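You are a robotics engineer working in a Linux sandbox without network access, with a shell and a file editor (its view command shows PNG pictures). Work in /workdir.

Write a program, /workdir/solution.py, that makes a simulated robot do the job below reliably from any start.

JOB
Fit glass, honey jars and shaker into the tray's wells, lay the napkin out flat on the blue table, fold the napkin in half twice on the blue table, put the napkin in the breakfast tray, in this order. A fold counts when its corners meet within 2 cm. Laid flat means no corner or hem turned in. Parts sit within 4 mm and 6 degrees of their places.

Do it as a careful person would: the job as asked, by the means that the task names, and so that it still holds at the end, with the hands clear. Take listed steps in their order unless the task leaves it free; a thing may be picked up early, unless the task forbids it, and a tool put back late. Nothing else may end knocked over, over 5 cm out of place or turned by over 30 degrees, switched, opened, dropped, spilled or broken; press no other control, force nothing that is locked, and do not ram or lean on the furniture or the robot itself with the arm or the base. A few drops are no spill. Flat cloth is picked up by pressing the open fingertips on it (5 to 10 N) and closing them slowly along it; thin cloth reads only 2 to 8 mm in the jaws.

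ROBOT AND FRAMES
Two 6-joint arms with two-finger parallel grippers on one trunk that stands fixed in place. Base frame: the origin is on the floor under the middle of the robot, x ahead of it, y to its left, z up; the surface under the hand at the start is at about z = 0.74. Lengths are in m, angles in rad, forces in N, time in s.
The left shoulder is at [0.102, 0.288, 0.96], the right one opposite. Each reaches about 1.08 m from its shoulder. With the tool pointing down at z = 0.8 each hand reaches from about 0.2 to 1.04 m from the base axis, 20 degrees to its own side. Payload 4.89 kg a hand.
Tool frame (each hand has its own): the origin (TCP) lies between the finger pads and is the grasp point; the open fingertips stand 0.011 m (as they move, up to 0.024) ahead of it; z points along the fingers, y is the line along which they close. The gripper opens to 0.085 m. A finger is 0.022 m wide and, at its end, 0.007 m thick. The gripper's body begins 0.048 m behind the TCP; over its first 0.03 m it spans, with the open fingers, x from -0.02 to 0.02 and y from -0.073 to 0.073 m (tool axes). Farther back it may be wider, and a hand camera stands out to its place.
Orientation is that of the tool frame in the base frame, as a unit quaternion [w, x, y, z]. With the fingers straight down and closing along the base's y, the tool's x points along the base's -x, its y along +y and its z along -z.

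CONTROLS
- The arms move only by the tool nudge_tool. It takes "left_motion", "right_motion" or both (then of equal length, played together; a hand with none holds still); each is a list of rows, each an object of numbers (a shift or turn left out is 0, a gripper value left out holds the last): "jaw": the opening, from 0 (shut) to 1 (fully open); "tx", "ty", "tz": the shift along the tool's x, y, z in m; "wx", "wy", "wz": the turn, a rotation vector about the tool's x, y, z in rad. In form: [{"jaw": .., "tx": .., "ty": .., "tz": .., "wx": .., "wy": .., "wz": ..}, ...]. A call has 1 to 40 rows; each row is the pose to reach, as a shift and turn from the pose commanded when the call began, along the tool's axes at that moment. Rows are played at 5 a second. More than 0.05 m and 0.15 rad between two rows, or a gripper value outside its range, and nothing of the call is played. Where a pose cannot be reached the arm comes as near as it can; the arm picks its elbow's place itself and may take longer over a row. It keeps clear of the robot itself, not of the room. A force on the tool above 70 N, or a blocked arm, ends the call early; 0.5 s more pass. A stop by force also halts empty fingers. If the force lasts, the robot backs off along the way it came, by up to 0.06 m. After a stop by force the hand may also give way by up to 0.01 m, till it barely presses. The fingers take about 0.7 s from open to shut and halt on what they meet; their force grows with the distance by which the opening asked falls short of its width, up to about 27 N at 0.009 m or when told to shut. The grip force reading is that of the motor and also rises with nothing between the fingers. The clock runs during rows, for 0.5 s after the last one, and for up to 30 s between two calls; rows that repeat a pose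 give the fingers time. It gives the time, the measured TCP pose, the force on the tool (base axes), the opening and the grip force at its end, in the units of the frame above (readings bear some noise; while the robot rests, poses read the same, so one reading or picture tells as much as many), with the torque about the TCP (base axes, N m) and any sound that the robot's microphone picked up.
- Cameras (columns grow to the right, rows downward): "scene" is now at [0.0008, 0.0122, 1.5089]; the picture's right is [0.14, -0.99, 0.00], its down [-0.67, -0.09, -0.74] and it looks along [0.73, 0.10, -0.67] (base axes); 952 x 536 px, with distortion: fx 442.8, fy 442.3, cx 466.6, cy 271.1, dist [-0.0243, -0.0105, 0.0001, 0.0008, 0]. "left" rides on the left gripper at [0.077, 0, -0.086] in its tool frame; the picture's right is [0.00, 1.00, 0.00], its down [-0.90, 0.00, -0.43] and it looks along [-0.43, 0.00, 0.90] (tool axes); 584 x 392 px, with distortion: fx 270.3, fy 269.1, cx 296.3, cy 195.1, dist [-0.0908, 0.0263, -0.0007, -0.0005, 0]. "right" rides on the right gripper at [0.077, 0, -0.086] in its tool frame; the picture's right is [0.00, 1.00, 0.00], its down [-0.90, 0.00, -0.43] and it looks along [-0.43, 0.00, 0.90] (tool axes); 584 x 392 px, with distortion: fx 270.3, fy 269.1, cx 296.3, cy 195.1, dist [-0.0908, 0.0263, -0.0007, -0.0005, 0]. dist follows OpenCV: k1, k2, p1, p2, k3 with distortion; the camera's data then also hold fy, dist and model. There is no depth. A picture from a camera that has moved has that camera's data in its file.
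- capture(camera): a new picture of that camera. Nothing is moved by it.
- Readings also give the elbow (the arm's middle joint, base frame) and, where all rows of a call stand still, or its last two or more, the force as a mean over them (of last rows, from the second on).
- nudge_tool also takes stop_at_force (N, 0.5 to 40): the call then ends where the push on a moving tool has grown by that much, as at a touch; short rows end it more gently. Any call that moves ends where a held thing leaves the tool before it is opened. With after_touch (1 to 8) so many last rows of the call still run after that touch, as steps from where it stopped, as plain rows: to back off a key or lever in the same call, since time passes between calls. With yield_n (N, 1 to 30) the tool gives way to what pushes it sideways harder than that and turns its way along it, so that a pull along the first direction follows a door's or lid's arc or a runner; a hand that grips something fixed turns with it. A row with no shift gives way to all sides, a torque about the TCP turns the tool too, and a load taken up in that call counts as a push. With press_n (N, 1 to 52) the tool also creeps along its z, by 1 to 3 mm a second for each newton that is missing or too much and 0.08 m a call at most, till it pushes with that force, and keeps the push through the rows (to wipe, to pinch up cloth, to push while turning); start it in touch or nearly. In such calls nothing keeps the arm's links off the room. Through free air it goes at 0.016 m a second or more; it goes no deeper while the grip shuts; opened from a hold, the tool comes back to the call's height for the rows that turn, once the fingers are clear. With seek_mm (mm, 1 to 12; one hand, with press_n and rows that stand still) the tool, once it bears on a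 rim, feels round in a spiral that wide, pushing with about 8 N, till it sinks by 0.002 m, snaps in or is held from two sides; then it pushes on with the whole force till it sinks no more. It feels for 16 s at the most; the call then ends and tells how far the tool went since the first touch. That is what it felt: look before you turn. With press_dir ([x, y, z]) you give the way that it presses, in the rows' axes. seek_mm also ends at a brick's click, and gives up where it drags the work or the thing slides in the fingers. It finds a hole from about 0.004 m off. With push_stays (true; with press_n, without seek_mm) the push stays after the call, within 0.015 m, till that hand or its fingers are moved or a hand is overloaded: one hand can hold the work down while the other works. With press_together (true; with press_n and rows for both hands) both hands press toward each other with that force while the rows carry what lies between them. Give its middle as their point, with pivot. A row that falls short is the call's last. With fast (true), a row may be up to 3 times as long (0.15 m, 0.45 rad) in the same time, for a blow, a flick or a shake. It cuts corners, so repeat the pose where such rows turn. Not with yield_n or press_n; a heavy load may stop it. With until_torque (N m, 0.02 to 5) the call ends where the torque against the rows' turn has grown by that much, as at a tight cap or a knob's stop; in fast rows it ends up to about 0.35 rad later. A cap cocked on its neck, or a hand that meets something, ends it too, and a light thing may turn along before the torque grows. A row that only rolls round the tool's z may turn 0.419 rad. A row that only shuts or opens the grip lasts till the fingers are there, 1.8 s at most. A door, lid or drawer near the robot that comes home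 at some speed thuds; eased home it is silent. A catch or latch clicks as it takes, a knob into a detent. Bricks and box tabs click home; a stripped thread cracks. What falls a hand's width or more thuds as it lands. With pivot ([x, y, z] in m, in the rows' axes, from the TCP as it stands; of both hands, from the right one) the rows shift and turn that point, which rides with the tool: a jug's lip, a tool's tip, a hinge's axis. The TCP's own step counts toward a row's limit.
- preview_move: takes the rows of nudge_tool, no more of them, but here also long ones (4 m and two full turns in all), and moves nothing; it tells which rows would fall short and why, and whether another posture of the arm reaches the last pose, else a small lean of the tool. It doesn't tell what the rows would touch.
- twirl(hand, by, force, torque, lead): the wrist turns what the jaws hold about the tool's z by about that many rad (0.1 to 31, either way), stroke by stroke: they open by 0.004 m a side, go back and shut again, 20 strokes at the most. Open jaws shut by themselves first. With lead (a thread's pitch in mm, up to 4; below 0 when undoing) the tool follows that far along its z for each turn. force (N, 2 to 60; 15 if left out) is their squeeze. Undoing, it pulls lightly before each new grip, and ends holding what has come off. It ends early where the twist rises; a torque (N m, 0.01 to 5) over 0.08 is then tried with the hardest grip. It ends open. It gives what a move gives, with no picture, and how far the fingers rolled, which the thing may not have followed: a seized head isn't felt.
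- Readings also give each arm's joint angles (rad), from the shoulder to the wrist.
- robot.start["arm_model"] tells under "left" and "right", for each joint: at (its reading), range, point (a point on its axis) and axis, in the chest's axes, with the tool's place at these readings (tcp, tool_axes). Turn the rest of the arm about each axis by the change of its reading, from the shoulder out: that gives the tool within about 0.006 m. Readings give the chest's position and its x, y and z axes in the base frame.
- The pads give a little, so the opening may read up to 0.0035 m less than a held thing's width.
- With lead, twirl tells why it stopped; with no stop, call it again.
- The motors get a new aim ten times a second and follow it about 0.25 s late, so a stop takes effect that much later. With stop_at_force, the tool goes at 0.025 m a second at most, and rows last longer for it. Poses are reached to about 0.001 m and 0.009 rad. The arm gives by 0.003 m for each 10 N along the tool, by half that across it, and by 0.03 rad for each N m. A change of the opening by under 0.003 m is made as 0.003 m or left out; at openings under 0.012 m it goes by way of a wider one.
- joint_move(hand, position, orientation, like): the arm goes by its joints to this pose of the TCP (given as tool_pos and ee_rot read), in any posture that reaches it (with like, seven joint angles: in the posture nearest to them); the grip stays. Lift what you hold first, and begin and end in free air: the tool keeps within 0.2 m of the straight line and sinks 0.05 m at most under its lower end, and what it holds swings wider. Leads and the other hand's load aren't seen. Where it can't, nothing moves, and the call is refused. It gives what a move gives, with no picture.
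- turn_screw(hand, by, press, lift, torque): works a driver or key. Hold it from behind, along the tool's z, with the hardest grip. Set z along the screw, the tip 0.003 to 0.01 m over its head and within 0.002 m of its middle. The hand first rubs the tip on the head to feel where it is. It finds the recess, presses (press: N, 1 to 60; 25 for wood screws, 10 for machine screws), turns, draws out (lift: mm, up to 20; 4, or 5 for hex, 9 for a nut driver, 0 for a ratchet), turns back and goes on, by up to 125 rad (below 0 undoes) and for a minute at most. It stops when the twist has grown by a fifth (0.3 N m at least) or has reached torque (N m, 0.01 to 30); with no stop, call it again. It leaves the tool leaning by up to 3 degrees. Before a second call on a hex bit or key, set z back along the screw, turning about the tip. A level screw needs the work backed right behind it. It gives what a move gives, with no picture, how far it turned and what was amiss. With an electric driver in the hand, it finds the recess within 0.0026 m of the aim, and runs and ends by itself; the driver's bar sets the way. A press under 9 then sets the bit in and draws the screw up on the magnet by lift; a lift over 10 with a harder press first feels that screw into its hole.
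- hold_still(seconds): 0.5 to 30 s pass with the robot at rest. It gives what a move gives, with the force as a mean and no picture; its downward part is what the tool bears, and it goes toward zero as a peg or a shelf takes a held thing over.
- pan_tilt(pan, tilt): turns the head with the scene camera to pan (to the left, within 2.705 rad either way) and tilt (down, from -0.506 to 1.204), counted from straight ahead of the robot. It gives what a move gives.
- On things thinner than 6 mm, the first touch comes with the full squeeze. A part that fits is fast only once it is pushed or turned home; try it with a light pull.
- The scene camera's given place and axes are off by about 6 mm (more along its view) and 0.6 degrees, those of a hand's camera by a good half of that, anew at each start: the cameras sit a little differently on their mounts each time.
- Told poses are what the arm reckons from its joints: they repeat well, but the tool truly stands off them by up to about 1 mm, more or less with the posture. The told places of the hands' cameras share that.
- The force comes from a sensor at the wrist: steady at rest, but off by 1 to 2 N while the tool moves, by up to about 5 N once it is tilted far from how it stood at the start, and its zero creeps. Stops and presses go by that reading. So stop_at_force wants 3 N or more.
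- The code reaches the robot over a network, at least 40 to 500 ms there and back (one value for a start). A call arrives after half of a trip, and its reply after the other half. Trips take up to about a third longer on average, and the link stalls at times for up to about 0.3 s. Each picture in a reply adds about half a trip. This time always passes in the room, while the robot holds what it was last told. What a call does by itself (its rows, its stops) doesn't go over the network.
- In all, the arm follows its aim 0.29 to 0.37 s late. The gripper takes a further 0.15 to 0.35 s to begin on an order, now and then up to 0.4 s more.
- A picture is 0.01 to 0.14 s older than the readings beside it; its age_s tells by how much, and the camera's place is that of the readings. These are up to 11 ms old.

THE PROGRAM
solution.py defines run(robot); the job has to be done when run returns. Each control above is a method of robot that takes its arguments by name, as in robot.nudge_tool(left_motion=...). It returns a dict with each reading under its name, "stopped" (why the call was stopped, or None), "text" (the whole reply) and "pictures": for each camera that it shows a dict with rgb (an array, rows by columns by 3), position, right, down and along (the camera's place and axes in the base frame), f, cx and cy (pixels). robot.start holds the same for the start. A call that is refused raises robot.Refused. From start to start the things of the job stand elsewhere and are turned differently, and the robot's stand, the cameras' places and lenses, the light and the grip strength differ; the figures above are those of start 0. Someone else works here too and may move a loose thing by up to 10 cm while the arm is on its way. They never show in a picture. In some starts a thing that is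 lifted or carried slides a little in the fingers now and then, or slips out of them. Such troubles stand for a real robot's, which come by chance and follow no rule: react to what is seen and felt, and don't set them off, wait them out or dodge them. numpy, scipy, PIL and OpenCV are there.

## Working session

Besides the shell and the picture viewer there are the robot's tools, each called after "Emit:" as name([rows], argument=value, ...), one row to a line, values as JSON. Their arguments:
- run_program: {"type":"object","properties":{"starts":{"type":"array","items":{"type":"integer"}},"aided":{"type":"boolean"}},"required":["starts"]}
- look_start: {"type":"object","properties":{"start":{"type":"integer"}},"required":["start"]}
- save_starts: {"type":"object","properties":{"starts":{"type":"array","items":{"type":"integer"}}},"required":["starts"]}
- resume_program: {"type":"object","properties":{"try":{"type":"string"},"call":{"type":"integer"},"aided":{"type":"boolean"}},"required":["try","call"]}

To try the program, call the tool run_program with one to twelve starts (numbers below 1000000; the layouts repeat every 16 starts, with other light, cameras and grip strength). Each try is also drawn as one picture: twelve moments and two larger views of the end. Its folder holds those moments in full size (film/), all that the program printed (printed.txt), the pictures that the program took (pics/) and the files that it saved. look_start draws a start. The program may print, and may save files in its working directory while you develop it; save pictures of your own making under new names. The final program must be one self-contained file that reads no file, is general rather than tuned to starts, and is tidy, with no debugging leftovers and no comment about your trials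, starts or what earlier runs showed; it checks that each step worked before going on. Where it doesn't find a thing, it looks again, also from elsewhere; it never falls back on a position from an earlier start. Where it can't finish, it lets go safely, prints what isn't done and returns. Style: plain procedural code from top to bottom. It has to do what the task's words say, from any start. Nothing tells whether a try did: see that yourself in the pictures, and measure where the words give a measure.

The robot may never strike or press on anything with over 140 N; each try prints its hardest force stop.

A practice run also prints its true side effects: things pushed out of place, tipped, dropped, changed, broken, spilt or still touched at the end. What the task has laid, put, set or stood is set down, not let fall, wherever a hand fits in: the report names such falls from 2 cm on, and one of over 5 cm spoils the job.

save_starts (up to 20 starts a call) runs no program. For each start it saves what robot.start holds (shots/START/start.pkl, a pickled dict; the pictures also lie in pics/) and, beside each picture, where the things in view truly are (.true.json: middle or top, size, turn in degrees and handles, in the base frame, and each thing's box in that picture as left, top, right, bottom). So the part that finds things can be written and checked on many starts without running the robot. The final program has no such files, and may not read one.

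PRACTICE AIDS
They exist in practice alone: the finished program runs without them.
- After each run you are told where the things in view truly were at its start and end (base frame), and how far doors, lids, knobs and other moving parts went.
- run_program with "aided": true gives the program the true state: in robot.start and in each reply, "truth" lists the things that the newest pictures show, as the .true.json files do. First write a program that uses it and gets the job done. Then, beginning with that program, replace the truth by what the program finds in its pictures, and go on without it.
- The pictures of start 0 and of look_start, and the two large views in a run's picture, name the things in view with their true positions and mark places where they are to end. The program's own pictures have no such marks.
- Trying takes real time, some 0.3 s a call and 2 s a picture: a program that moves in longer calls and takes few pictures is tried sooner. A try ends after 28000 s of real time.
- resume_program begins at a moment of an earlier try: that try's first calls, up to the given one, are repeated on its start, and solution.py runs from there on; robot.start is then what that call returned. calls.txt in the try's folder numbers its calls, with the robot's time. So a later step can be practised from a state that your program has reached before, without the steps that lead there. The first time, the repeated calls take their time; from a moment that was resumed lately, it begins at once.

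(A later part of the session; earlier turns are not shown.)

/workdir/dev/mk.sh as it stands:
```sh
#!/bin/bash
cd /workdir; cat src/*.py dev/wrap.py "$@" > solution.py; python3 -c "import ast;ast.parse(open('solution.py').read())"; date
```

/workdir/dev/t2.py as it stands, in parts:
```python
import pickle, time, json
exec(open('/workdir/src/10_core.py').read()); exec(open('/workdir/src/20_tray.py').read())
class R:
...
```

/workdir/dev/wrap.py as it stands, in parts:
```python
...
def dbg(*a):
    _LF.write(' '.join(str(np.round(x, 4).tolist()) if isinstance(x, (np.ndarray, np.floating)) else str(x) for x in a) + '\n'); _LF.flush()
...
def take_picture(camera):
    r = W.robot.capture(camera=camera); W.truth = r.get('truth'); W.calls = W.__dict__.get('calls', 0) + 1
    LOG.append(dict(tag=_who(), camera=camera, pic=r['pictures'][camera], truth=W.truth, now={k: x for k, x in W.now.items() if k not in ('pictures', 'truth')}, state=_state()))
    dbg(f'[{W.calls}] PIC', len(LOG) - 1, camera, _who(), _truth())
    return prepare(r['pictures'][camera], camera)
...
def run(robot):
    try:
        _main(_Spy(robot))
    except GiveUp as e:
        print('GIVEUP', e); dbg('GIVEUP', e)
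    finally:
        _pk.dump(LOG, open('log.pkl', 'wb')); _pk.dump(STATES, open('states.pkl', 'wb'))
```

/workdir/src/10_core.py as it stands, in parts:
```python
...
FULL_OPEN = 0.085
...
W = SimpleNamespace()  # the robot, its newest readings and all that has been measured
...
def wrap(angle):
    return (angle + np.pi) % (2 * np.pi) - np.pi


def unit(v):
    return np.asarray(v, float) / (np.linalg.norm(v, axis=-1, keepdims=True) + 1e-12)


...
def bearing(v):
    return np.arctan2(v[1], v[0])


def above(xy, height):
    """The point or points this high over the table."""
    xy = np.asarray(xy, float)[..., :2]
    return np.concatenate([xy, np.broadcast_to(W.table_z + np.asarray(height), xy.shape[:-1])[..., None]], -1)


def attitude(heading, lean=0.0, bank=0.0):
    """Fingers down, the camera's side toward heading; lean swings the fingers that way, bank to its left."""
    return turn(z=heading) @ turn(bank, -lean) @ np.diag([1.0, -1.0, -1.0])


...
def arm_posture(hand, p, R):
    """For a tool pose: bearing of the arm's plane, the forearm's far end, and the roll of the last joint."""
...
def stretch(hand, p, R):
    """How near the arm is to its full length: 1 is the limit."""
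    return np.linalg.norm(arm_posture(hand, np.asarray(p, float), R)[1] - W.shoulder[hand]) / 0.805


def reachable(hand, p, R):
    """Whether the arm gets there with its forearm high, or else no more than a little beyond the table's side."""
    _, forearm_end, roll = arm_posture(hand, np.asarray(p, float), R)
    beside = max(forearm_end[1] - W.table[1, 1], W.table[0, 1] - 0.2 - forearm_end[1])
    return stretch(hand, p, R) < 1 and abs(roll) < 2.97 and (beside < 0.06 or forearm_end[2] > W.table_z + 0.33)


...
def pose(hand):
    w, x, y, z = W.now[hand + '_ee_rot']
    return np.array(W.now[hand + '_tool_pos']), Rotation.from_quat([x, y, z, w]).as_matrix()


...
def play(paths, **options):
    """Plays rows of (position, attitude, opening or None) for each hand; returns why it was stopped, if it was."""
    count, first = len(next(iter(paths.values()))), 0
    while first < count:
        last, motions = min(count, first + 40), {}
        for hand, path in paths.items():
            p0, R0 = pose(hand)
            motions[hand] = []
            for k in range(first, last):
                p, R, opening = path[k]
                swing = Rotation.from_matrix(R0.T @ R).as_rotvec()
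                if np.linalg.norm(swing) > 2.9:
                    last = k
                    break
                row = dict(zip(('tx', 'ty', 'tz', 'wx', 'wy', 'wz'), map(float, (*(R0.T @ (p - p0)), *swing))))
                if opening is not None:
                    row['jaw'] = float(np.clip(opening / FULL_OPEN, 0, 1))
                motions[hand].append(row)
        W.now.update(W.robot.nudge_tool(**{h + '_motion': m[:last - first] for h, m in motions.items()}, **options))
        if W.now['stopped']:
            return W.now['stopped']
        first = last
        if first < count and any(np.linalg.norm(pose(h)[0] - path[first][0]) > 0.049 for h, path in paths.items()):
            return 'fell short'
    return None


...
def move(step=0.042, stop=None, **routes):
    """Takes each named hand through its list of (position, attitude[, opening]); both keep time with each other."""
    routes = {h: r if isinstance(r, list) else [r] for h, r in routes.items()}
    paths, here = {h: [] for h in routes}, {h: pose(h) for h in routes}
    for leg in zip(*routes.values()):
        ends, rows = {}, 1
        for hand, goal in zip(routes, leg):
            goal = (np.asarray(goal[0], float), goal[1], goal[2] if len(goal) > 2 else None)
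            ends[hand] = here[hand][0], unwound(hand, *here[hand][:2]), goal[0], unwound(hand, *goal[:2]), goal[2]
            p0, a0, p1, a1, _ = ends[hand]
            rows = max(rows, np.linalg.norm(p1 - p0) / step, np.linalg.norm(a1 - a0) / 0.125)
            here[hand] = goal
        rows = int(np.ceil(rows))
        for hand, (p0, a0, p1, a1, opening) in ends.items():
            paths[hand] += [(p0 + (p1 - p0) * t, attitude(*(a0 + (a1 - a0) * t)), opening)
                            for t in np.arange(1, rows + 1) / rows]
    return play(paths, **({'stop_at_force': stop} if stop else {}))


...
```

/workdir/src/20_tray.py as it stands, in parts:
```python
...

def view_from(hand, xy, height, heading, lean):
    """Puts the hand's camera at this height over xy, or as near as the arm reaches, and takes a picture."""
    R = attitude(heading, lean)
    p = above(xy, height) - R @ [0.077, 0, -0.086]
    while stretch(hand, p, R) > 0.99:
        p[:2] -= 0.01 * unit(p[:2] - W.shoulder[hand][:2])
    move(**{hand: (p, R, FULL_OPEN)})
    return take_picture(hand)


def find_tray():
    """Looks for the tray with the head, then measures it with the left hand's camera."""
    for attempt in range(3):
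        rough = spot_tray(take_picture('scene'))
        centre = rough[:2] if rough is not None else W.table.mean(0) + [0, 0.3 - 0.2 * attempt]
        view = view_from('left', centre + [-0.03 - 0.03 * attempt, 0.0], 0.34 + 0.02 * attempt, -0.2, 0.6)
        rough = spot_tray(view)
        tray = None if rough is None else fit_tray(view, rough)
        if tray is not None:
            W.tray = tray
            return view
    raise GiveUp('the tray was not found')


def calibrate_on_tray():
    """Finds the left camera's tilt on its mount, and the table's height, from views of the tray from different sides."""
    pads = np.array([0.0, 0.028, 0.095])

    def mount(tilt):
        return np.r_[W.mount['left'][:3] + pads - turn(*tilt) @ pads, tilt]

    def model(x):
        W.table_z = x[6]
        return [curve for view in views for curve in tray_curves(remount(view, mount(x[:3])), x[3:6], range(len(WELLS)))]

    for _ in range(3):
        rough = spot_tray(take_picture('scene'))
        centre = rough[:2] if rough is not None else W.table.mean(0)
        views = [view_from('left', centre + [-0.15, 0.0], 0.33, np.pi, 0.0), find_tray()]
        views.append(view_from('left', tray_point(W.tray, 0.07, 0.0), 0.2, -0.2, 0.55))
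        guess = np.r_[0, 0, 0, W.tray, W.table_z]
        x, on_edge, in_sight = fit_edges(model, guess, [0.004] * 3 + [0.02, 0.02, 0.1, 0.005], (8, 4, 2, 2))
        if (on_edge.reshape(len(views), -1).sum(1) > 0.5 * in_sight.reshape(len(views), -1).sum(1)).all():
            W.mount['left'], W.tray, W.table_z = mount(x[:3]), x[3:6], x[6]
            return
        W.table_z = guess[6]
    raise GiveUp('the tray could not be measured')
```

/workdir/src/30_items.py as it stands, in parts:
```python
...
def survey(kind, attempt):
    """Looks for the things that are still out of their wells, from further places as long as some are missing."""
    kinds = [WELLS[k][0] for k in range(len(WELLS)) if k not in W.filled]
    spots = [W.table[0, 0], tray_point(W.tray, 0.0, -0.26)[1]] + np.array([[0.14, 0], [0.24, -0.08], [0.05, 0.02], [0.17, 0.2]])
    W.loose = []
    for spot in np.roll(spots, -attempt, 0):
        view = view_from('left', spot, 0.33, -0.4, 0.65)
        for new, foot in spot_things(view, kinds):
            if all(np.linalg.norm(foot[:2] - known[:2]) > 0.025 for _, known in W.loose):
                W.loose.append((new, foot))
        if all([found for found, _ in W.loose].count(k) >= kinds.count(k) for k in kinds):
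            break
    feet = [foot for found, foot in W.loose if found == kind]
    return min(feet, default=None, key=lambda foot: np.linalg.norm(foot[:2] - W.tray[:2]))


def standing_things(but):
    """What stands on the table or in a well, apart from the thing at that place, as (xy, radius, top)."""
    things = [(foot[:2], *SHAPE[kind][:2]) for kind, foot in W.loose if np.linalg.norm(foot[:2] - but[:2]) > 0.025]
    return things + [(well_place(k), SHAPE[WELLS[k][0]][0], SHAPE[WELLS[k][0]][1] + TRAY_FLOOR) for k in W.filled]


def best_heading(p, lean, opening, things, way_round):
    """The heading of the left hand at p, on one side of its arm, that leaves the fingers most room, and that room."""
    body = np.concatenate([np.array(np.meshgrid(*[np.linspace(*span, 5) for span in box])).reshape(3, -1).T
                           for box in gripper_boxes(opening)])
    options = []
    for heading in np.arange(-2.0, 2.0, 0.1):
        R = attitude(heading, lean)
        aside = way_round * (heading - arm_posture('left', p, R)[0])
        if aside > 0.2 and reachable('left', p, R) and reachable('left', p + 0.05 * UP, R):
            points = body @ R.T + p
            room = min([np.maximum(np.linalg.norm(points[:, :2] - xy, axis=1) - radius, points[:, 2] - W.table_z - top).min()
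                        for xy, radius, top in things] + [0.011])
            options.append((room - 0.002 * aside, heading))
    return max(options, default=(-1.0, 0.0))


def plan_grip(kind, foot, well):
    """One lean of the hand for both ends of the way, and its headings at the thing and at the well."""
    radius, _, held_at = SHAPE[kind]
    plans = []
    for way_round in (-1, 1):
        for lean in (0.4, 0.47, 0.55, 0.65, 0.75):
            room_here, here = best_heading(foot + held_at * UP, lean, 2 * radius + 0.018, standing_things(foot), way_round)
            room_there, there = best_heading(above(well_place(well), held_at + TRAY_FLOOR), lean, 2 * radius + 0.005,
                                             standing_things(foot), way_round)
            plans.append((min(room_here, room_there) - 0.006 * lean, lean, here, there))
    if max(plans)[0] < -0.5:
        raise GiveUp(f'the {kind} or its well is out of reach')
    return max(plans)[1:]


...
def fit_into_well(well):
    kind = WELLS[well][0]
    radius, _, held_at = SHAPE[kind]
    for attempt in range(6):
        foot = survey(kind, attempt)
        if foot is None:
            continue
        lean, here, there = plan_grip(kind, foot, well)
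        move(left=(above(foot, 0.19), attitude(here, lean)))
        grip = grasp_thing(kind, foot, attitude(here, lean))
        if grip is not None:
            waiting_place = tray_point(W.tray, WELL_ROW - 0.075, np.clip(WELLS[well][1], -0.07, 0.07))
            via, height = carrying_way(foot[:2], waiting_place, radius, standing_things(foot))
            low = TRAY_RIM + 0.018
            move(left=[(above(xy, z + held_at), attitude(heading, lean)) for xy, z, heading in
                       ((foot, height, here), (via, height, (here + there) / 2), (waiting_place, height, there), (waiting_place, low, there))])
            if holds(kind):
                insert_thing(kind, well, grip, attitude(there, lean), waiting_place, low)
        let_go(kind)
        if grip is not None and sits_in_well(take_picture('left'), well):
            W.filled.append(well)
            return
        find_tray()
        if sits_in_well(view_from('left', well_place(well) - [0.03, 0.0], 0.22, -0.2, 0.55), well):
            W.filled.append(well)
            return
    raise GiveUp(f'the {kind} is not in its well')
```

Emit:
run_program(starts=[2,4,5,6,7,8], aided=true)

```text
start 2: the program ran to its end; ended at 142 s after 109 calls; force stops 0; side effects: none; picture: runs/015_start2/film.png
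truly, at the start (base frame, m): breakfast tray middle [0.929, 0.425, 0.755], turned -178.0 degrees; juice glass middle [0.927, 0.227, 0.783], turned -107.0 degrees; honey jar middle [0.836, 0.25, 0.77], turned -87.0 degrees; honey jar middle [0.882, 0.143, 0.77], turned -139.0 degrees; salt shaker middle [0.767, 0.15, 0.773], turned -91.0 degrees; napkin middle [0.823, -0.12, 0.759], its own corners [[0.855, -0.084, 0.74], [0.915, -0.179, 0.743], [0.846, -0.227, 0.741], [0.706, -0.003, 0.742]], 25% lying open; blue table top [0.89, 0.1, 0.74], turned 0.0 degrees; breakfast tray top [0.891, 0.424, 0.746], turned -178.0 degrees
truly, at the end (base frame, m): breakfast tray middle [0.929, 0.425, 0.755], turned -178.0 degrees; juice glass middle [1.053, 0.343, 0.789], turned -101.0 degrees; honey jar middle [1.05, 0.41, 0.776], turned -115.0 degrees; honey jar middle [1.048, 0.473, 0.776], turned -115.0 degrees; salt shaker middle [1.046, 0.528, 0.779], turned -50.0 degrees; napkin middle [0.823, -0.12, 0.759], its own corners [[0.855, -0.084, 0.74], [0.915, -0.179, 0.743], [0.846, -0.227, 0.741], [0.706, -0.003, 0.742]], 25% lying open; blue table top [0.89, 0.1, 0.74], turned 0.0 degrees; breakfast tray top [0.891, 0.424, 0.746], turned -178.0 degrees; burner cap middle [0.918, 0.878, 0.954], turned 0.0 degrees; burner grate middle [0.917, 0.877, 0.965], turned 0.0 degrees
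truly, parts that move: back right burner knob turns from 0 (shut) to 180 (open) degrees: 0 at the start, 0 to 0 on the way, 0 at the end
items done 141.9 109

start 4: the program crashed; ended at 28 s after 21 calls; force stops 0; side effects: none; picture: runs/015_start4/film.png
truly, at the start (base frame, m): breakfast tray middle [0.84, 0.429, 0.755], turned -178.0 degrees; juice glass middle [0.951, 0.233, 0.783], turned -87.0 degrees; honey jar middle [0.777, 0.243, 0.77], turned -84.0 degrees; honey jar middle [0.871, 0.222, 0.77], turned -117.0 degrees; salt shaker middle [0.913, 0.113, 0.773], turned -59.0 degrees; napkin middle [0.823, -0.12, 0.759], its own corners [[0.855, -0.084, 0.74], [0.915, -0.179, 0.743], [0.846, -0.227, 0.741], [0.706, -0.003, 0.742]], 25% lying open; blue table top [0.89, 0.1, 0.74], turned 0.0 degrees; breakfast tray top [0.802, 0.427, 0.746], turned -178.0 degrees
truly, at the end (base frame, m): breakfast tray middle [0.84, 0.429, 0.755], turned -178.0 degrees; juice glass middle [0.951, 0.233, 0.783], turned -87.0 degrees; honey jar middle [0.777, 0.243, 0.77], turned -84.0 degrees; honey jar middle [0.871, 0.222, 0.77], turned -117.0 degrees; salt shaker middle [0.913, 0.113, 0.773], turned -59.0 degrees; napkin middle [0.823, -0.12, 0.759], its own corners [[0.855, -0.084, 0.74], [0.915, -0.179, 0.743], [0.846, -0.227, 0.741], [0.706, -0.003, 0.742]], 25% lying open; blue table top [0.89, 0.1, 0.74], turned 0.0 degrees; breakfast tray top [0.802, 0.427, 0.746], turned -178.0 degrees
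truly, parts that move: back right burner knob turns from 0 (shut) to 180 (open) degrees: 0 at the start, 0 to 0 on the way, 0 at the end
Traceback (most recent call last):
  File "solution.py", line 773, in run
    _main(_Spy(robot))
    ~~~~~^^^^^^^^^^^^^
  File "solution.py", line 780, in _main
    for well in range(4): fit_into_well(well)
                          ~~~~~~~~~~~~~^^^^^^
  File "solution.py", line 694, in fit_into_well
    move(left=(above(foot, 0.19), attitude(here, lean)))
    ~~~~^^^^^^^^^^^^^^^^^^^^^^^^^^^^^^^^^^^^^^^^^^^^^^^^
  File "solution.py", line 147, in move
    return play(paths, **({'stop_at_force': stop} if stop else {}))
  File "solution.py", line 113, in play
    W.now.update(W.robot.nudge_tool(**{h + '_motion': m[:last - first] for h, m in motions.items()}, **options))
                 ~~~~~~~~~~~~~~~~~~^^^^^^^^^^^^^^^^^^^^^^^^^^^^^^^^^^^^^^^^^^^^^^^^^^^^^^^^^^^^^^^^^^^^^^^^^^^^
  File "solution.py", line 763, in _traced
    t = _tm.time(); r = f(**kw); W.calls = W.__dict__.get('calls', 0) + 1
                        ~^^^^^^
Refused: row 1 steps farther than a row can; nothing moved

start 5: the program crashed; ended at 31 s after 23 calls; force stops 0; side effects: none; picture: runs/015_start5/film.png
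truly, at the start (base frame, m): breakfast tray middle [0.819, 0.4, 0.755], turned -180.0 degrees; juice glass middle [0.889, 0.223, 0.783], turned -87.0 degrees; honey jar middle [0.788, 0.22, 0.77], turned -112.0 degrees; honey jar middle [0.849, 0.094, 0.77], turned -98.0 degrees; salt shaker middle [0.916, 0.119, 0.773], turned -112.0 degrees; napkin middle [0.823, -0.12, 0.759], its own corners [[0.855, -0.084, 0.74], [0.915, -0.179, 0.743], [0.846, -0.227, 0.741], [0.706, -0.003, 0.742]], 25% lying open; blue table top [0.89, 0.1, 0.74], turned 0.0 degrees; breakfast tray top [0.781, 0.4, 0.746], turned -180.0 degrees
truly, at the end (base frame, m): breakfast tray middle [0.819, 0.4, 0.755], turned -180.0 degrees; juice glass middle [0.889, 0.223, 0.783], turned -87.0 degrees; honey jar middle [0.788, 0.22, 0.77], turned -112.0 degrees; honey jar middle [0.849, 0.094, 0.77], turned -98.0 degrees; salt shaker middle [0.916, 0.119, 0.773], turned -112.0 degrees; napkin middle [0.823, -0.12, 0.759], its own corners [[0.855, -0.084, 0.74], [0.915, -0.179, 0.743], [0.846, -0.227, 0.741], [0.706, -0.003, 0.742]], 25% lying open; blue table top [0.89, 0.1, 0.74], turned 0.0 degrees
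truly, parts that move: back right burner knob turns from 0 (shut) to 180 (open) degrees: 0 at the start, 0 to 0 on the way, 0 at the end
Traceback (most recent call last):
  File "solution.py", line 773, in run
    _main(_Spy(robot))
    ~~~~~^^^^^^^^^^^^^
  File "solution.py", line 780, in _main
    for well in range(4): fit_into_well(well)
                          ~~~~~~~~~~~~~^^^^^^
  File "solution.py", line 694, in fit_into_well
    move(left=(above(foot, 0.19), attitude(here, lean)))
    ~~~~^^^^^^^^^^^^^^^^^^^^^^^^^^^^^^^^^^^^^^^^^^^^^^^^
  File "solution.py", line 147, in move
    return play(paths, **({'stop_at_force': stop} if stop else {}))
  File "solution.py", line 113, in play
    W.now.update(W.robot.nudge_tool(**{h + '_motion': m[:last - first] for h, m in motions.items()}, **options))
                 ~~~~~~~~~~~~~~~~~~^^^^^^^^^^^^^^^^^^^^^^^^^^^^^^^^^^^^^^^^^^^^^^^^^^^^^^^^^^^^^^^^^^^^^^^^^^^^
  File "solution.py", line 763, in _traced
    t = _tm.time(); r = f(**kw); W.calls = W.__dict__.get('calls', 0) + 1
                        ~^^^^^^
Refused: row 1 steps farther than a row can; nothing moved

start 6: the program crashed; ended at 77 s after 64 calls; force stops 0; side effects: none; picture: runs/015_start6/film.png
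truly, at the start (base frame, m): breakfast tray middle [0.851, 0.406, 0.755], turned -176.0 degrees; juice glass middle [0.912, 0.211, 0.783], turned -95.0 degrees; honey jar middle [0.79, 0.209, 0.77], turned -72.0 degrees; honey jar middle [0.87, 0.121, 0.77], turned -130.0 degrees; salt shaker middle [0.778, 0.119, 0.773], turned -74.0 degrees; napkin middle [0.823, -0.12, 0.759], its own corners [[0.855, -0.084, 0.74], [0.915, -0.179, 0.743], [0.846, -0.227, 0.741], [0.706, -0.003, 0.742]], 25% lying open; blue table top [0.89, 0.1, 0.74], turned 0.0 degrees; breakfast tray top [0.813, 0.404, 0.746], turned -176.0 degrees; back right burner knob middle [0.522, 0.836, 0.869], turned to 0.0 degrees (shut 0.0, open 180.0)
truly, at the end (base frame, m): breakfast tray middle [0.851, 0.406, 0.755], turned -176.0 degrees; juice glass middle [0.978, 0.328, 0.789], turned -89.0 degrees; honey jar middle [0.972, 0.397, 0.776], turned -107.0 degrees; honey jar middle [0.87, 0.121, 0.77], turned -130.0 degrees; salt shaker middle [0.778, 0.119, 0.773], turned -74.0 degrees; napkin middle [0.823, -0.12, 0.759], its own corners [[0.855, -0.084, 0.74], [0.915, -0.179, 0.743], [0.846, -0.227, 0.741], [0.706, -0.003, 0.742]], 25% lying open; blue table top [0.89, 0.1, 0.74], turned 0.0 degrees; breakfast tray top [0.813, 0.404, 0.746], turned -176.0 degrees
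truly, parts that move: back right burner knob turns from 0 (shut) to 180 (open) degrees: 0 at the start, 0 to 0 on the way, 0 at the end
Traceback (most recent call last):
  File "solution.py", line 773, in run
    _main(_Spy(robot))
    ~~~~~^^^^^^^^^^^^^
  File "solution.py", line 780, in _main
    for well in range(4): fit_into_well(well)
                          ~~~~~~~~~~~~~^^^^^^
  File "solution.py", line 694, in fit_into_well
    move(left=(above(foot, 0.19), attitude(here, lean)))
    ~~~~^^^^^^^^^^^^^^^^^^^^^^^^^^^^^^^^^^^^^^^^^^^^^^^^
  File "solution.py", line 147, in move
    return play(paths, **({'stop_at_force': stop} if stop else {}))
  File "solution.py", line 113, in play
    W.now.update(W.robot.nudge_tool(**{h + '_motion': m[:last - first] for h, m in motions.items()}, **options))
                 ~~~~~~~~~~~~~~~~~~^^^^^^^^^^^^^^^^^^^^^^^^^^^^^^^^^^^^^^^^^^^^^^^^^^^^^^^^^^^^^^^^^^^^^^^^^^^^
  File "solution.py", line 763, in _traced
    t = _tm.time(); r = f(**kw); W.calls = W.__dict__.get('calls', 0) + 1
                        ~^^^^^^
Refused: row 1 steps farther than a row can; nothing moved

start 7: the program crashed; ended at 87 s after 65 calls; force stops 0; side effects: none; picture: runs/015_start7/film.png
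truly, at the start (base frame, m): breakfast tray middle [0.826, 0.418, 0.755], turned 177.0 degrees; juice glass middle [0.902, 0.219, 0.783], turned -95.0 degrees; honey jar middle [0.783, 0.238, 0.77], turned -75.0 degrees; honey jar middle [0.894, 0.091, 0.77], turned -116.0 degrees; salt shaker middle [0.773, 0.12, 0.773], turned -110.0 degrees; napkin middle [0.823, -0.12, 0.759], its own corners [[0.855, -0.084, 0.74], [0.915, -0.179, 0.743], [0.846, -0.227, 0.741], [0.706, -0.003, 0.742]], 25% lying open; blue table top [0.89, 0.1, 0.74], turned 0.0 degrees; breakfast tray top [0.788, 0.419, 0.746], turned 177.0 degrees
truly, at the end (base frame, m): breakfast tray middle [0.826, 0.418, 0.755], turned 177.0 degrees; juice glass middle [0.942, 0.325, 0.789], turned -90.0 degrees; honey jar middle [0.946, 0.392, 0.776], turned -127.0 degrees; honey jar middle [0.894, 0.091, 0.77], turned -116.0 degrees; salt shaker middle [0.773, 0.12, 0.773], turned -110.0 degrees; napkin middle [0.823, -0.12, 0.759], its own corners [[0.855, -0.084, 0.74], [0.915, -0.179, 0.743], [0.846, -0.227, 0.741], [0.706, -0.003, 0.742]], 25% lying open; blue table top [0.89, 0.1, 0.74], turned 0.0 degrees; breakfast tray top [0.788, 0.419, 0.746], turned 177.0 degrees
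truly, parts that move: back right burner knob turns from 0 (shut) to 180 (open) degrees: 0 at the start, 0 to 0 on the way, 0 at the end
Traceback (most recent call last):
  File "solution.py", line 773, in run
    _main(_Spy(robot))
    ~~~~~^^^^^^^^^^^^^
  File "solution.py", line 780, in _main
    for well in range(4): fit_into_well(well)
                          ~~~~~~~~~~~~~^^^^^^
  File "solution.py", line 694, in fit_into_well
    move(left=(above(foot, 0.19), attitude(here, lean)))
    ~~~~^^^^^^^^^^^^^^^^^^^^^^^^^^^^^^^^^^^^^^^^^^^^^^^^
  File "solution.py", line 147, in move
    return play(paths, **({'stop_at_force': stop} if stop else {}))
  File "solution.py", line 113, in play
    W.now.update(W.robot.nudge_tool(**{h + '_motion': m[:last - first] for h, m in motions.items()}, **options))
                 ~~~~~~~~~~~~~~~~~~^^^^^^^^^^^^^^^^^^^^^^^^^^^^^^^^^^^^^^^^^^^^^^^^^^^^^^^^^^^^^^^^^^^^^^^^^^^^
  File "solution.py", line 763, in _traced
    t = _tm.time(); r = f(**kw); W.calls = W.__dict__.get('calls', 0) + 1
                        ~^^^^^^
Refused: row 1 steps farther than a row can; nothing moved

start 8: the program crashed; ended at 120 s after 82 calls; force stops 0; side effects: none; picture: runs/015_start8/film.png
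truly, at the start (base frame, m): breakfast tray middle [0.808, 0.419, 0.755], turned 178.0 degrees; juice glass middle [0.947, 0.23, 0.783], turned -97.0 degrees; honey jar middle [0.844, 0.241, 0.77], turned -93.0 degrees; honey jar middle [0.903, 0.112, 0.77], turned -89.0 degrees; salt shaker middle [0.794, 0.163, 0.773], turned -108.0 degrees; napkin middle [0.823, -0.12, 0.759], its own corners [[0.855, -0.084, 0.74], [0.915, -0.179, 0.743], [0.846, -0.227, 0.741], [0.706, -0.003, 0.742]], 25% lying open; blue table top [0.89, 0.1, 0.74], turned 0.0 degrees; breakfast tray top [0.77, 0.42, 0.746], turned 178.0 degrees
truly, at the end (base frame, m): breakfast tray middle [0.808, 0.419, 0.755], turned 178.0 degrees; juice glass middle [0.927, 0.33, 0.789], turned -87.0 degrees; honey jar middle [0.929, 0.396, 0.776], turned -139.0 degrees; honey jar middle [0.903, 0.112, 0.77], turned -89.0 degrees; salt shaker middle [0.794, 0.163, 0.773], turned -108.0 degrees; napkin middle [0.823, -0.12, 0.759], its own corners [[0.855, -0.084, 0.74], [0.915, -0.179, 0.743], [0.846, -0.227, 0.741], [0.706, -0.003, 0.742]], 25% lying open; blue table top [0.89, 0.1, 0.74], turned 0.0 degrees; breakfast tray top [0.77, 0.42, 0.746], turned 178.0 degrees
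truly, parts that move: back right burner knob turns from 0 (shut) to 180 (open) degrees: 0 at the start, 0 to 0 on the way, 0 at the end
Traceback (most recent call last):
  File "solution.py", line 773, in run
    _main(_Spy(robot))
    ~~~~~^^^^^^^^^^^^^
  File "solution.py", line 780, in _main
    for well in range(4): fit_into_well(well)
                          ~~~~~~~~~~~~~^^^^^^
  File "solution.py", line 694, in fit_into_well
    move(left=(above(foot, 0.19), attitude(here, lean)))
    ~~~~^^^^^^^^^^^^^^^^^^^^^^^^^^^^^^^^^^^^^^^^^^^^^^^^
  File "solution.py", line 147, in move
    return play(paths, **({'stop_at_force': stop} if stop else {}))
  File "solution.py", line 113, in play
    W.now.update(W.robot.nudge_tool(**{h + '_motion': m[:last - first] for h, m in motions.items()}, **options))
                 ~~~~~~~~~~~~~~~~~~^^^^^^^^^^^^^^^^^^^^^^^^^^^^^^^^^^^^^^^^^^^^^^^^^^^^^^^^^^^^^^^^^^^^^^^^^^^^
  File "solution.py", line 763, in _traced
    t = _tm.time(); r = f(**kw); W.calls = W.__dict__.get('calls', 0) + 1
                        ~^^^^^^
Refused: row 1 steps farther than a row can; nothing moved
```

```bash
cd /workdir; python3 - <<'E'
s=open('src/10_core.py').read()
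s=s.replace("""            p0, R0 = pose(hand)
            motions[hand] = []""","""            p0, R0 = path[first - 1][:2] if first else pose(hand)
            motions[hand] = []""")
s=s.replace("""np.linalg.norm(pose(h)[0] - path[first][0]) > 0.049 for h""","""np.linalg.norm(pose(h)[0] - path[first - 1][0]) > 0.02 for h""")
s=s.replace("np.linalg.norm(a1 - a0) / 0.125","np.linalg.norm(a1 - a0) / 0.14")
s=s.replace('''def reachable(''','''def way_round(hand):
    """1 if the hand is rolled so that it can head to the left of its arm's plane, -1 if to the right."""
    return 1 if arm_posture(hand, *pose(hand))[2] > 0 else -1


def reachable(''')
open('src/10_core.py','w').write(s)
s=open('src/20_tray.py').read()
a=s.index('def view_from'); b=s.index('def find_tray')
s=s[:a]+'''def viewpoint(hand, xy, height, lean=0.6, heading=None):
    """The tool pose that has the hand's camera this high over xy, or as near as the arm reaches."""
    if heading is None:
        plane = arm_posture(hand, above(xy, height), attitude(bearing(xy - W.shoulder[hand][:2]), lean))[0]
        heading = plane + 0.3 * way_round(hand)
    R = attitude(heading, lean)
    p = above(xy, height) - R @ [0.077, 0, -0.086]
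    while stretch(hand, p, R) > 0.99:
        p[:2] -= 0.01 * unit(p[:2] - W.shoulder[hand][:2])
    return p, R, FULL_OPEN


def view_from(hand, *place, **how):
    move(**{hand: viewpoint(hand, *place, **how)})
    return take_picture(hand)


'''+s[b:]
s=s.replace("0.34 + 0.02 * attempt, -0.2, 0.6)","0.34 + 0.02 * attempt)")
s=s.replace("0.33, np.pi, 0.0)","0.33, lean=0.0, heading=np.pi + 0.3)").replace("0.2, -0.2, 0.55)","0.2)")
open('src/20_tray.py','w').write(s)
s=open('src/30_items.py').read()
s=s.replace("spot, 0.33, -0.4, 0.65)","spot, 0.33)").replace("0.22, -0.2, 0.55)","0.22)")
s=s.replace("things, way_round):","things, side):").replace("aside = way_round * (","aside = side * (").replace("for way_round in (-1, 1):","for side in (-1, 1):").replace("standing_things(foot), way_round)","standing_things(foot), side)")
s=s.replace("plans.append((min(room_here, room_there) - 0.006 * lean, lean, here, there))","plans.append((min(room_here, room_there) - 0.006 * lean + 0.001 * side * way_round('left'), lean, here, there))")
open('src/30_items.py','w').write(s)
s=open('dev/wrap.py').read()
s=s.replace("    finally:","    except Exception:\n        print('CRASH', _tb.format_exc()[-300:]); dbg(_tb.format_exc())\n    finally:")
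open('dev/wrap.py','w').write(s)
E
cut -c1-200 runs/015_start8/dev.txt | sed -n '14,60p'
```

```text
[14] nudge 1 find_tray t 20.8  l [0.7499, 0.4125, 0.9652] w 0.0853 
[15] PIC 9 left find_tray<calibrate_on_tray<get_ready break [0.808, 0.419] z 0.74; juice [0.947, 0.23] z 0.74; honey [0.844, 0.241] z 0.74; honey [0.903, 0.112] z 0.74; salt  [0.794, 0.163] z 0.74; na
[16] nudge 5 calibrate_on_tray t 23.3  l [0.8576, 0.424, 0.826] w 0.0853 
[17] PIC 10 left calibrate_on_tray<get_ready break [0.808, 0.419] z 0.74; juice [0.947, 0.23] z 0.74; honey [0.844, 0.241] z 0.74; honey [0.903, 0.112] z 0.74; salt  [0.794, 0.163] z 0.74; napkin open
ready [-0.0041, 0.001, 0.0022, 0.0012, 0.0056, 0.0013] [-0.0041, -0.0011, -0.0074, 0.0, 0.0, 0.0] [0.8079, 0.4198, -0.0294] 0.7407 [[0.58, -0.385], [1.19, 0.565]]
[18] nudge 8 survey t 26.6  l [0.7118, 0.1636, 0.9558] w 0.0853 
[19] PIC 11 left survey<fit_into_well break [0.808, 0.419] z 0.74; juice [0.947, 0.23] z 0.74; honey [0.844, 0.241] z 0.74; honey [0.903, 0.112] z 0.74; salt  [0.794, 0.163] z 0.74; napkin open 0.25 t
[20] nudge 6 fit_into_well t 29.7  l [0.9474, 0.2317, 0.9312] w 0.0853 
[21] nudge 2 grasp_thing t 31.7  l [0.9481, 0.2319, 0.8752] w 0.0765 
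[22] PIC 12 left grasp_thing<fit_into_well break [0.808, 0.419] z 0.74; juice [0.947, 0.23] z 0.74; honey [0.844, 0.241] z 0.74; honey [0.903, 0.112] z 0.74; salt  [0.794, 0.163] z 0.74; napkin open 0
[23] nudge 1 grasp_thing t 33.3  l [0.9469, 0.2316, 0.8484] w 0.0765 
[24] nudge 1 grasp_thing t 35.9 {'stop_at_force': 6} l [0.9473, 0.2319, 0.8083] w 0.0765 
[25] PIC 13 left grasp_thing<fit_into_well break [0.808, 0.419] z 0.74; juice [0.947, 0.23] z 0.74; honey [0.844, 0.241] z 0.74; honey [0.903, 0.112] z 0.74; salt  [0.794, 0.163] z 0.74; napkin open 0
[26] nudge 1 set_jaws t 38.9  l [0.9472, 0.2317, 0.8086] w 0.0564 
[27] nudge 8 fit_into_well t 40.8  l [0.9003, 0.3024, 0.857] w 0.0003 stopped in row 5 (left hand): the held thing left the tool; the commanded pose is now the measured one
[28] nudge 1 set_jaws t 42.6  l [0.9004, 0.302, 0.8573] w 0.0632 
[29] nudge 1 let_go t 43.7  l [0.9002, 0.302, 0.8805] w 0.0632 
[30] PIC 14 left fit_into_well break [0.808, 0.419] z 0.74; juice [0.949, 0.23] z 0.74; honey [0.844, 0.241] z 0.74; honey [0.903, 0.112] z 0.74; salt  [0.794, 0.163] z 0.74; napkin open 0.25 top 0.79
[31] PIC 15 scene find_tray<fit_into_well break [0.808, 0.419] z 0.74; juice [0.949, 0.23] z 0.74; honey [0.844, 0.241] z 0.74; honey [0.903, 0.112] z 0.74; salt  [0.794, 0.163] z 0.74; napkin open 0.
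[32] nudge 5 find_tray t 46.8  l [0.7504, 0.4085, 0.966] w 0.0853 
[33] PIC 16 left find_tray<fit_into_well break [0.808, 0.419] z 0.74; juice [0.949, 0.23] z 0.74; honey [0.844, 0.241] z 0.74; honey [0.903, 0.112] z 0.74; salt  [0.794, 0.163] z 0.74; napkin open 0.2
[34] nudge 5 fit_into_well t 49.5  l [0.8747, 0.3331, 0.8467] w 0.0853 
[35] PIC 17 left fit_into_well break [0.808, 0.419] z 0.74; juice [0.949, 0.23] z 0.74; honey [0.844, 0.241] z 0.74; honey [0.903, 0.112] z 0.74; salt  [0.794, 0.163] z 0.74; napkin open 0.25 top 0.79
[36] nudge 7 survey t 52.4  l [0.8105, 0.0834, 0.9557] w 0.0853 
[37] PIC 18 left survey<fit_into_well break [0.808, 0.419] z 0.74; juice [0.949, 0.23] z 0.74; honey [0.844, 0.241] z 0.74; honey [0.903, 0.112] z 0.74; salt  [0.794, 0.163] z 0.74; napkin open 0.25 t
[38] nudge 6 survey t 55.4  l [0.6216, 0.1838, 0.9541] w 0.0853 
[39] PIC 19 left survey<fit_into_well break [0.808, 0.419] z 0.74; juice [0.949, 0.23] z 0.74; honey [0.844, 0.241] z 0.74; honey [0.903, 0.112] z 0.74; salt  [0.794, 0.163] z 0.74; napkin open 0.25 t
[40] nudge 8 fit_into_well t 58.9  l [0.9489, 0.2325, 0.9303] w 0.0853 
[41] nudge 2 grasp_thing t 61.0  l [0.9496, 0.2314, 0.8763] w 0.0765 
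[42] PIC 20 left grasp_thing<fit_into_well break [0.808, 0.419] z 0.74; juice [0.949, 0.23] z 0.74; honey [0.844, 0.241] z 0.74; honey [0.903, 0.112] z 0.74; salt  [0.794, 0.163] z 0.74; napkin open 0
[43] nudge 1 grasp_thing t 62.5  l [0.9487, 0.2322, 0.8491] w 0.0765 
[44] nudge 1 grasp_thing t 65.1 {'stop_at_force': 6} l [0.9487, 0.231, 0.8079] w 0.0765 
[45] PIC 21 left grasp_thing<fit_into_well break [0.808, 0.419] z 0.74; juice [0.949, 0.23] z 0.74; honey [0.844, 0.241] z 0.74; honey [0.903, 0.112] z 0.74; salt  [0.794, 0.163] z 0.74; napkin open 0
[46] nudge 1 set_jaws t 68.0  l [0.9485, 0.2314, 0.8083] w 0.0561 
[47] nudge 7 fit_into_well t 70.3  l [0.8516, 0.3485, 0.8566] w 0.0561 
[48] PIC 22 left insert_thing<fit_into_well break [0.808, 0.419] z 0.74; juice [0.852, 0.348] z 0.788; honey [0.844, 0.241] z 0.74; honey [0.903, 0.112] z 0.74; salt  [0.794, 0.163] z 0.74; napkin ope
[49] nudge 2 bring_foot t 72.1  l [0.9256, 0.3302, 0.8559] w 0.0561 
[50] nudge 1 bring_foot t 73.3  l [0.9259, 0.3302, 0.8566] w 0.0561 
[51] PIC 23 left insert_thing<fit_into_well break [0.808, 0.419] z 0.74; juice [0.927, 0.33] z 0.788; honey [0.844, 0.241] z 0.74; honey [0.903, 0.112] z 0.74; salt  [0.794, 0.163] z 0.74; napkin open
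[52] nudge 1 bring_foot t 74.8  l [0.9269, 0.33, 0.8379] w 0.0561 
[53] nudge 1 bring_foot t 76.0  l [0.926, 0.3298, 0.8375] w 0.0561 
[54] PIC 24 left insert_thing<fit_into_well break [0.808, 0.419] z 0.74; juice [0.927, 0.33] z 0.769; honey [0.844, 0.241] z 0.74; honey [0.903, 0.112] z 0.74; salt  [0.794, 0.163] z 0.74; napkin open
[55] nudge 10 lower_foot t 79.3 {'stop_at_force': 5} l [0.9261, 0.3298, 0.8143] w 0.0561 stopped in row 10 (left hand): the force on the tool changed by as much as was asked; the commanded pose now l
[56] nudge 1 set_jaws t 80.8  l [0.9261, 0.3298, 0.8144] w 0.0632 
[57] nudge 2 let_go t 82.2  l [0.9257, 0.3298, 0.8799] w 0.0632 
[58] PIC 25 left fit_into_well break [0.808, 0.419] z 0.74; juice [0.927, 0.33] z 0.746; honey [0.844, 0.241] z 0.74; honey [0.903, 0.112] z 0.74; salt  [0.794, 0.163] z 0.74; napkin open 0.25 top 0.7
[59] nudge 7 survey t 85.0  l [0.712, 0.1633, 0.9566] w 0.0853 
```

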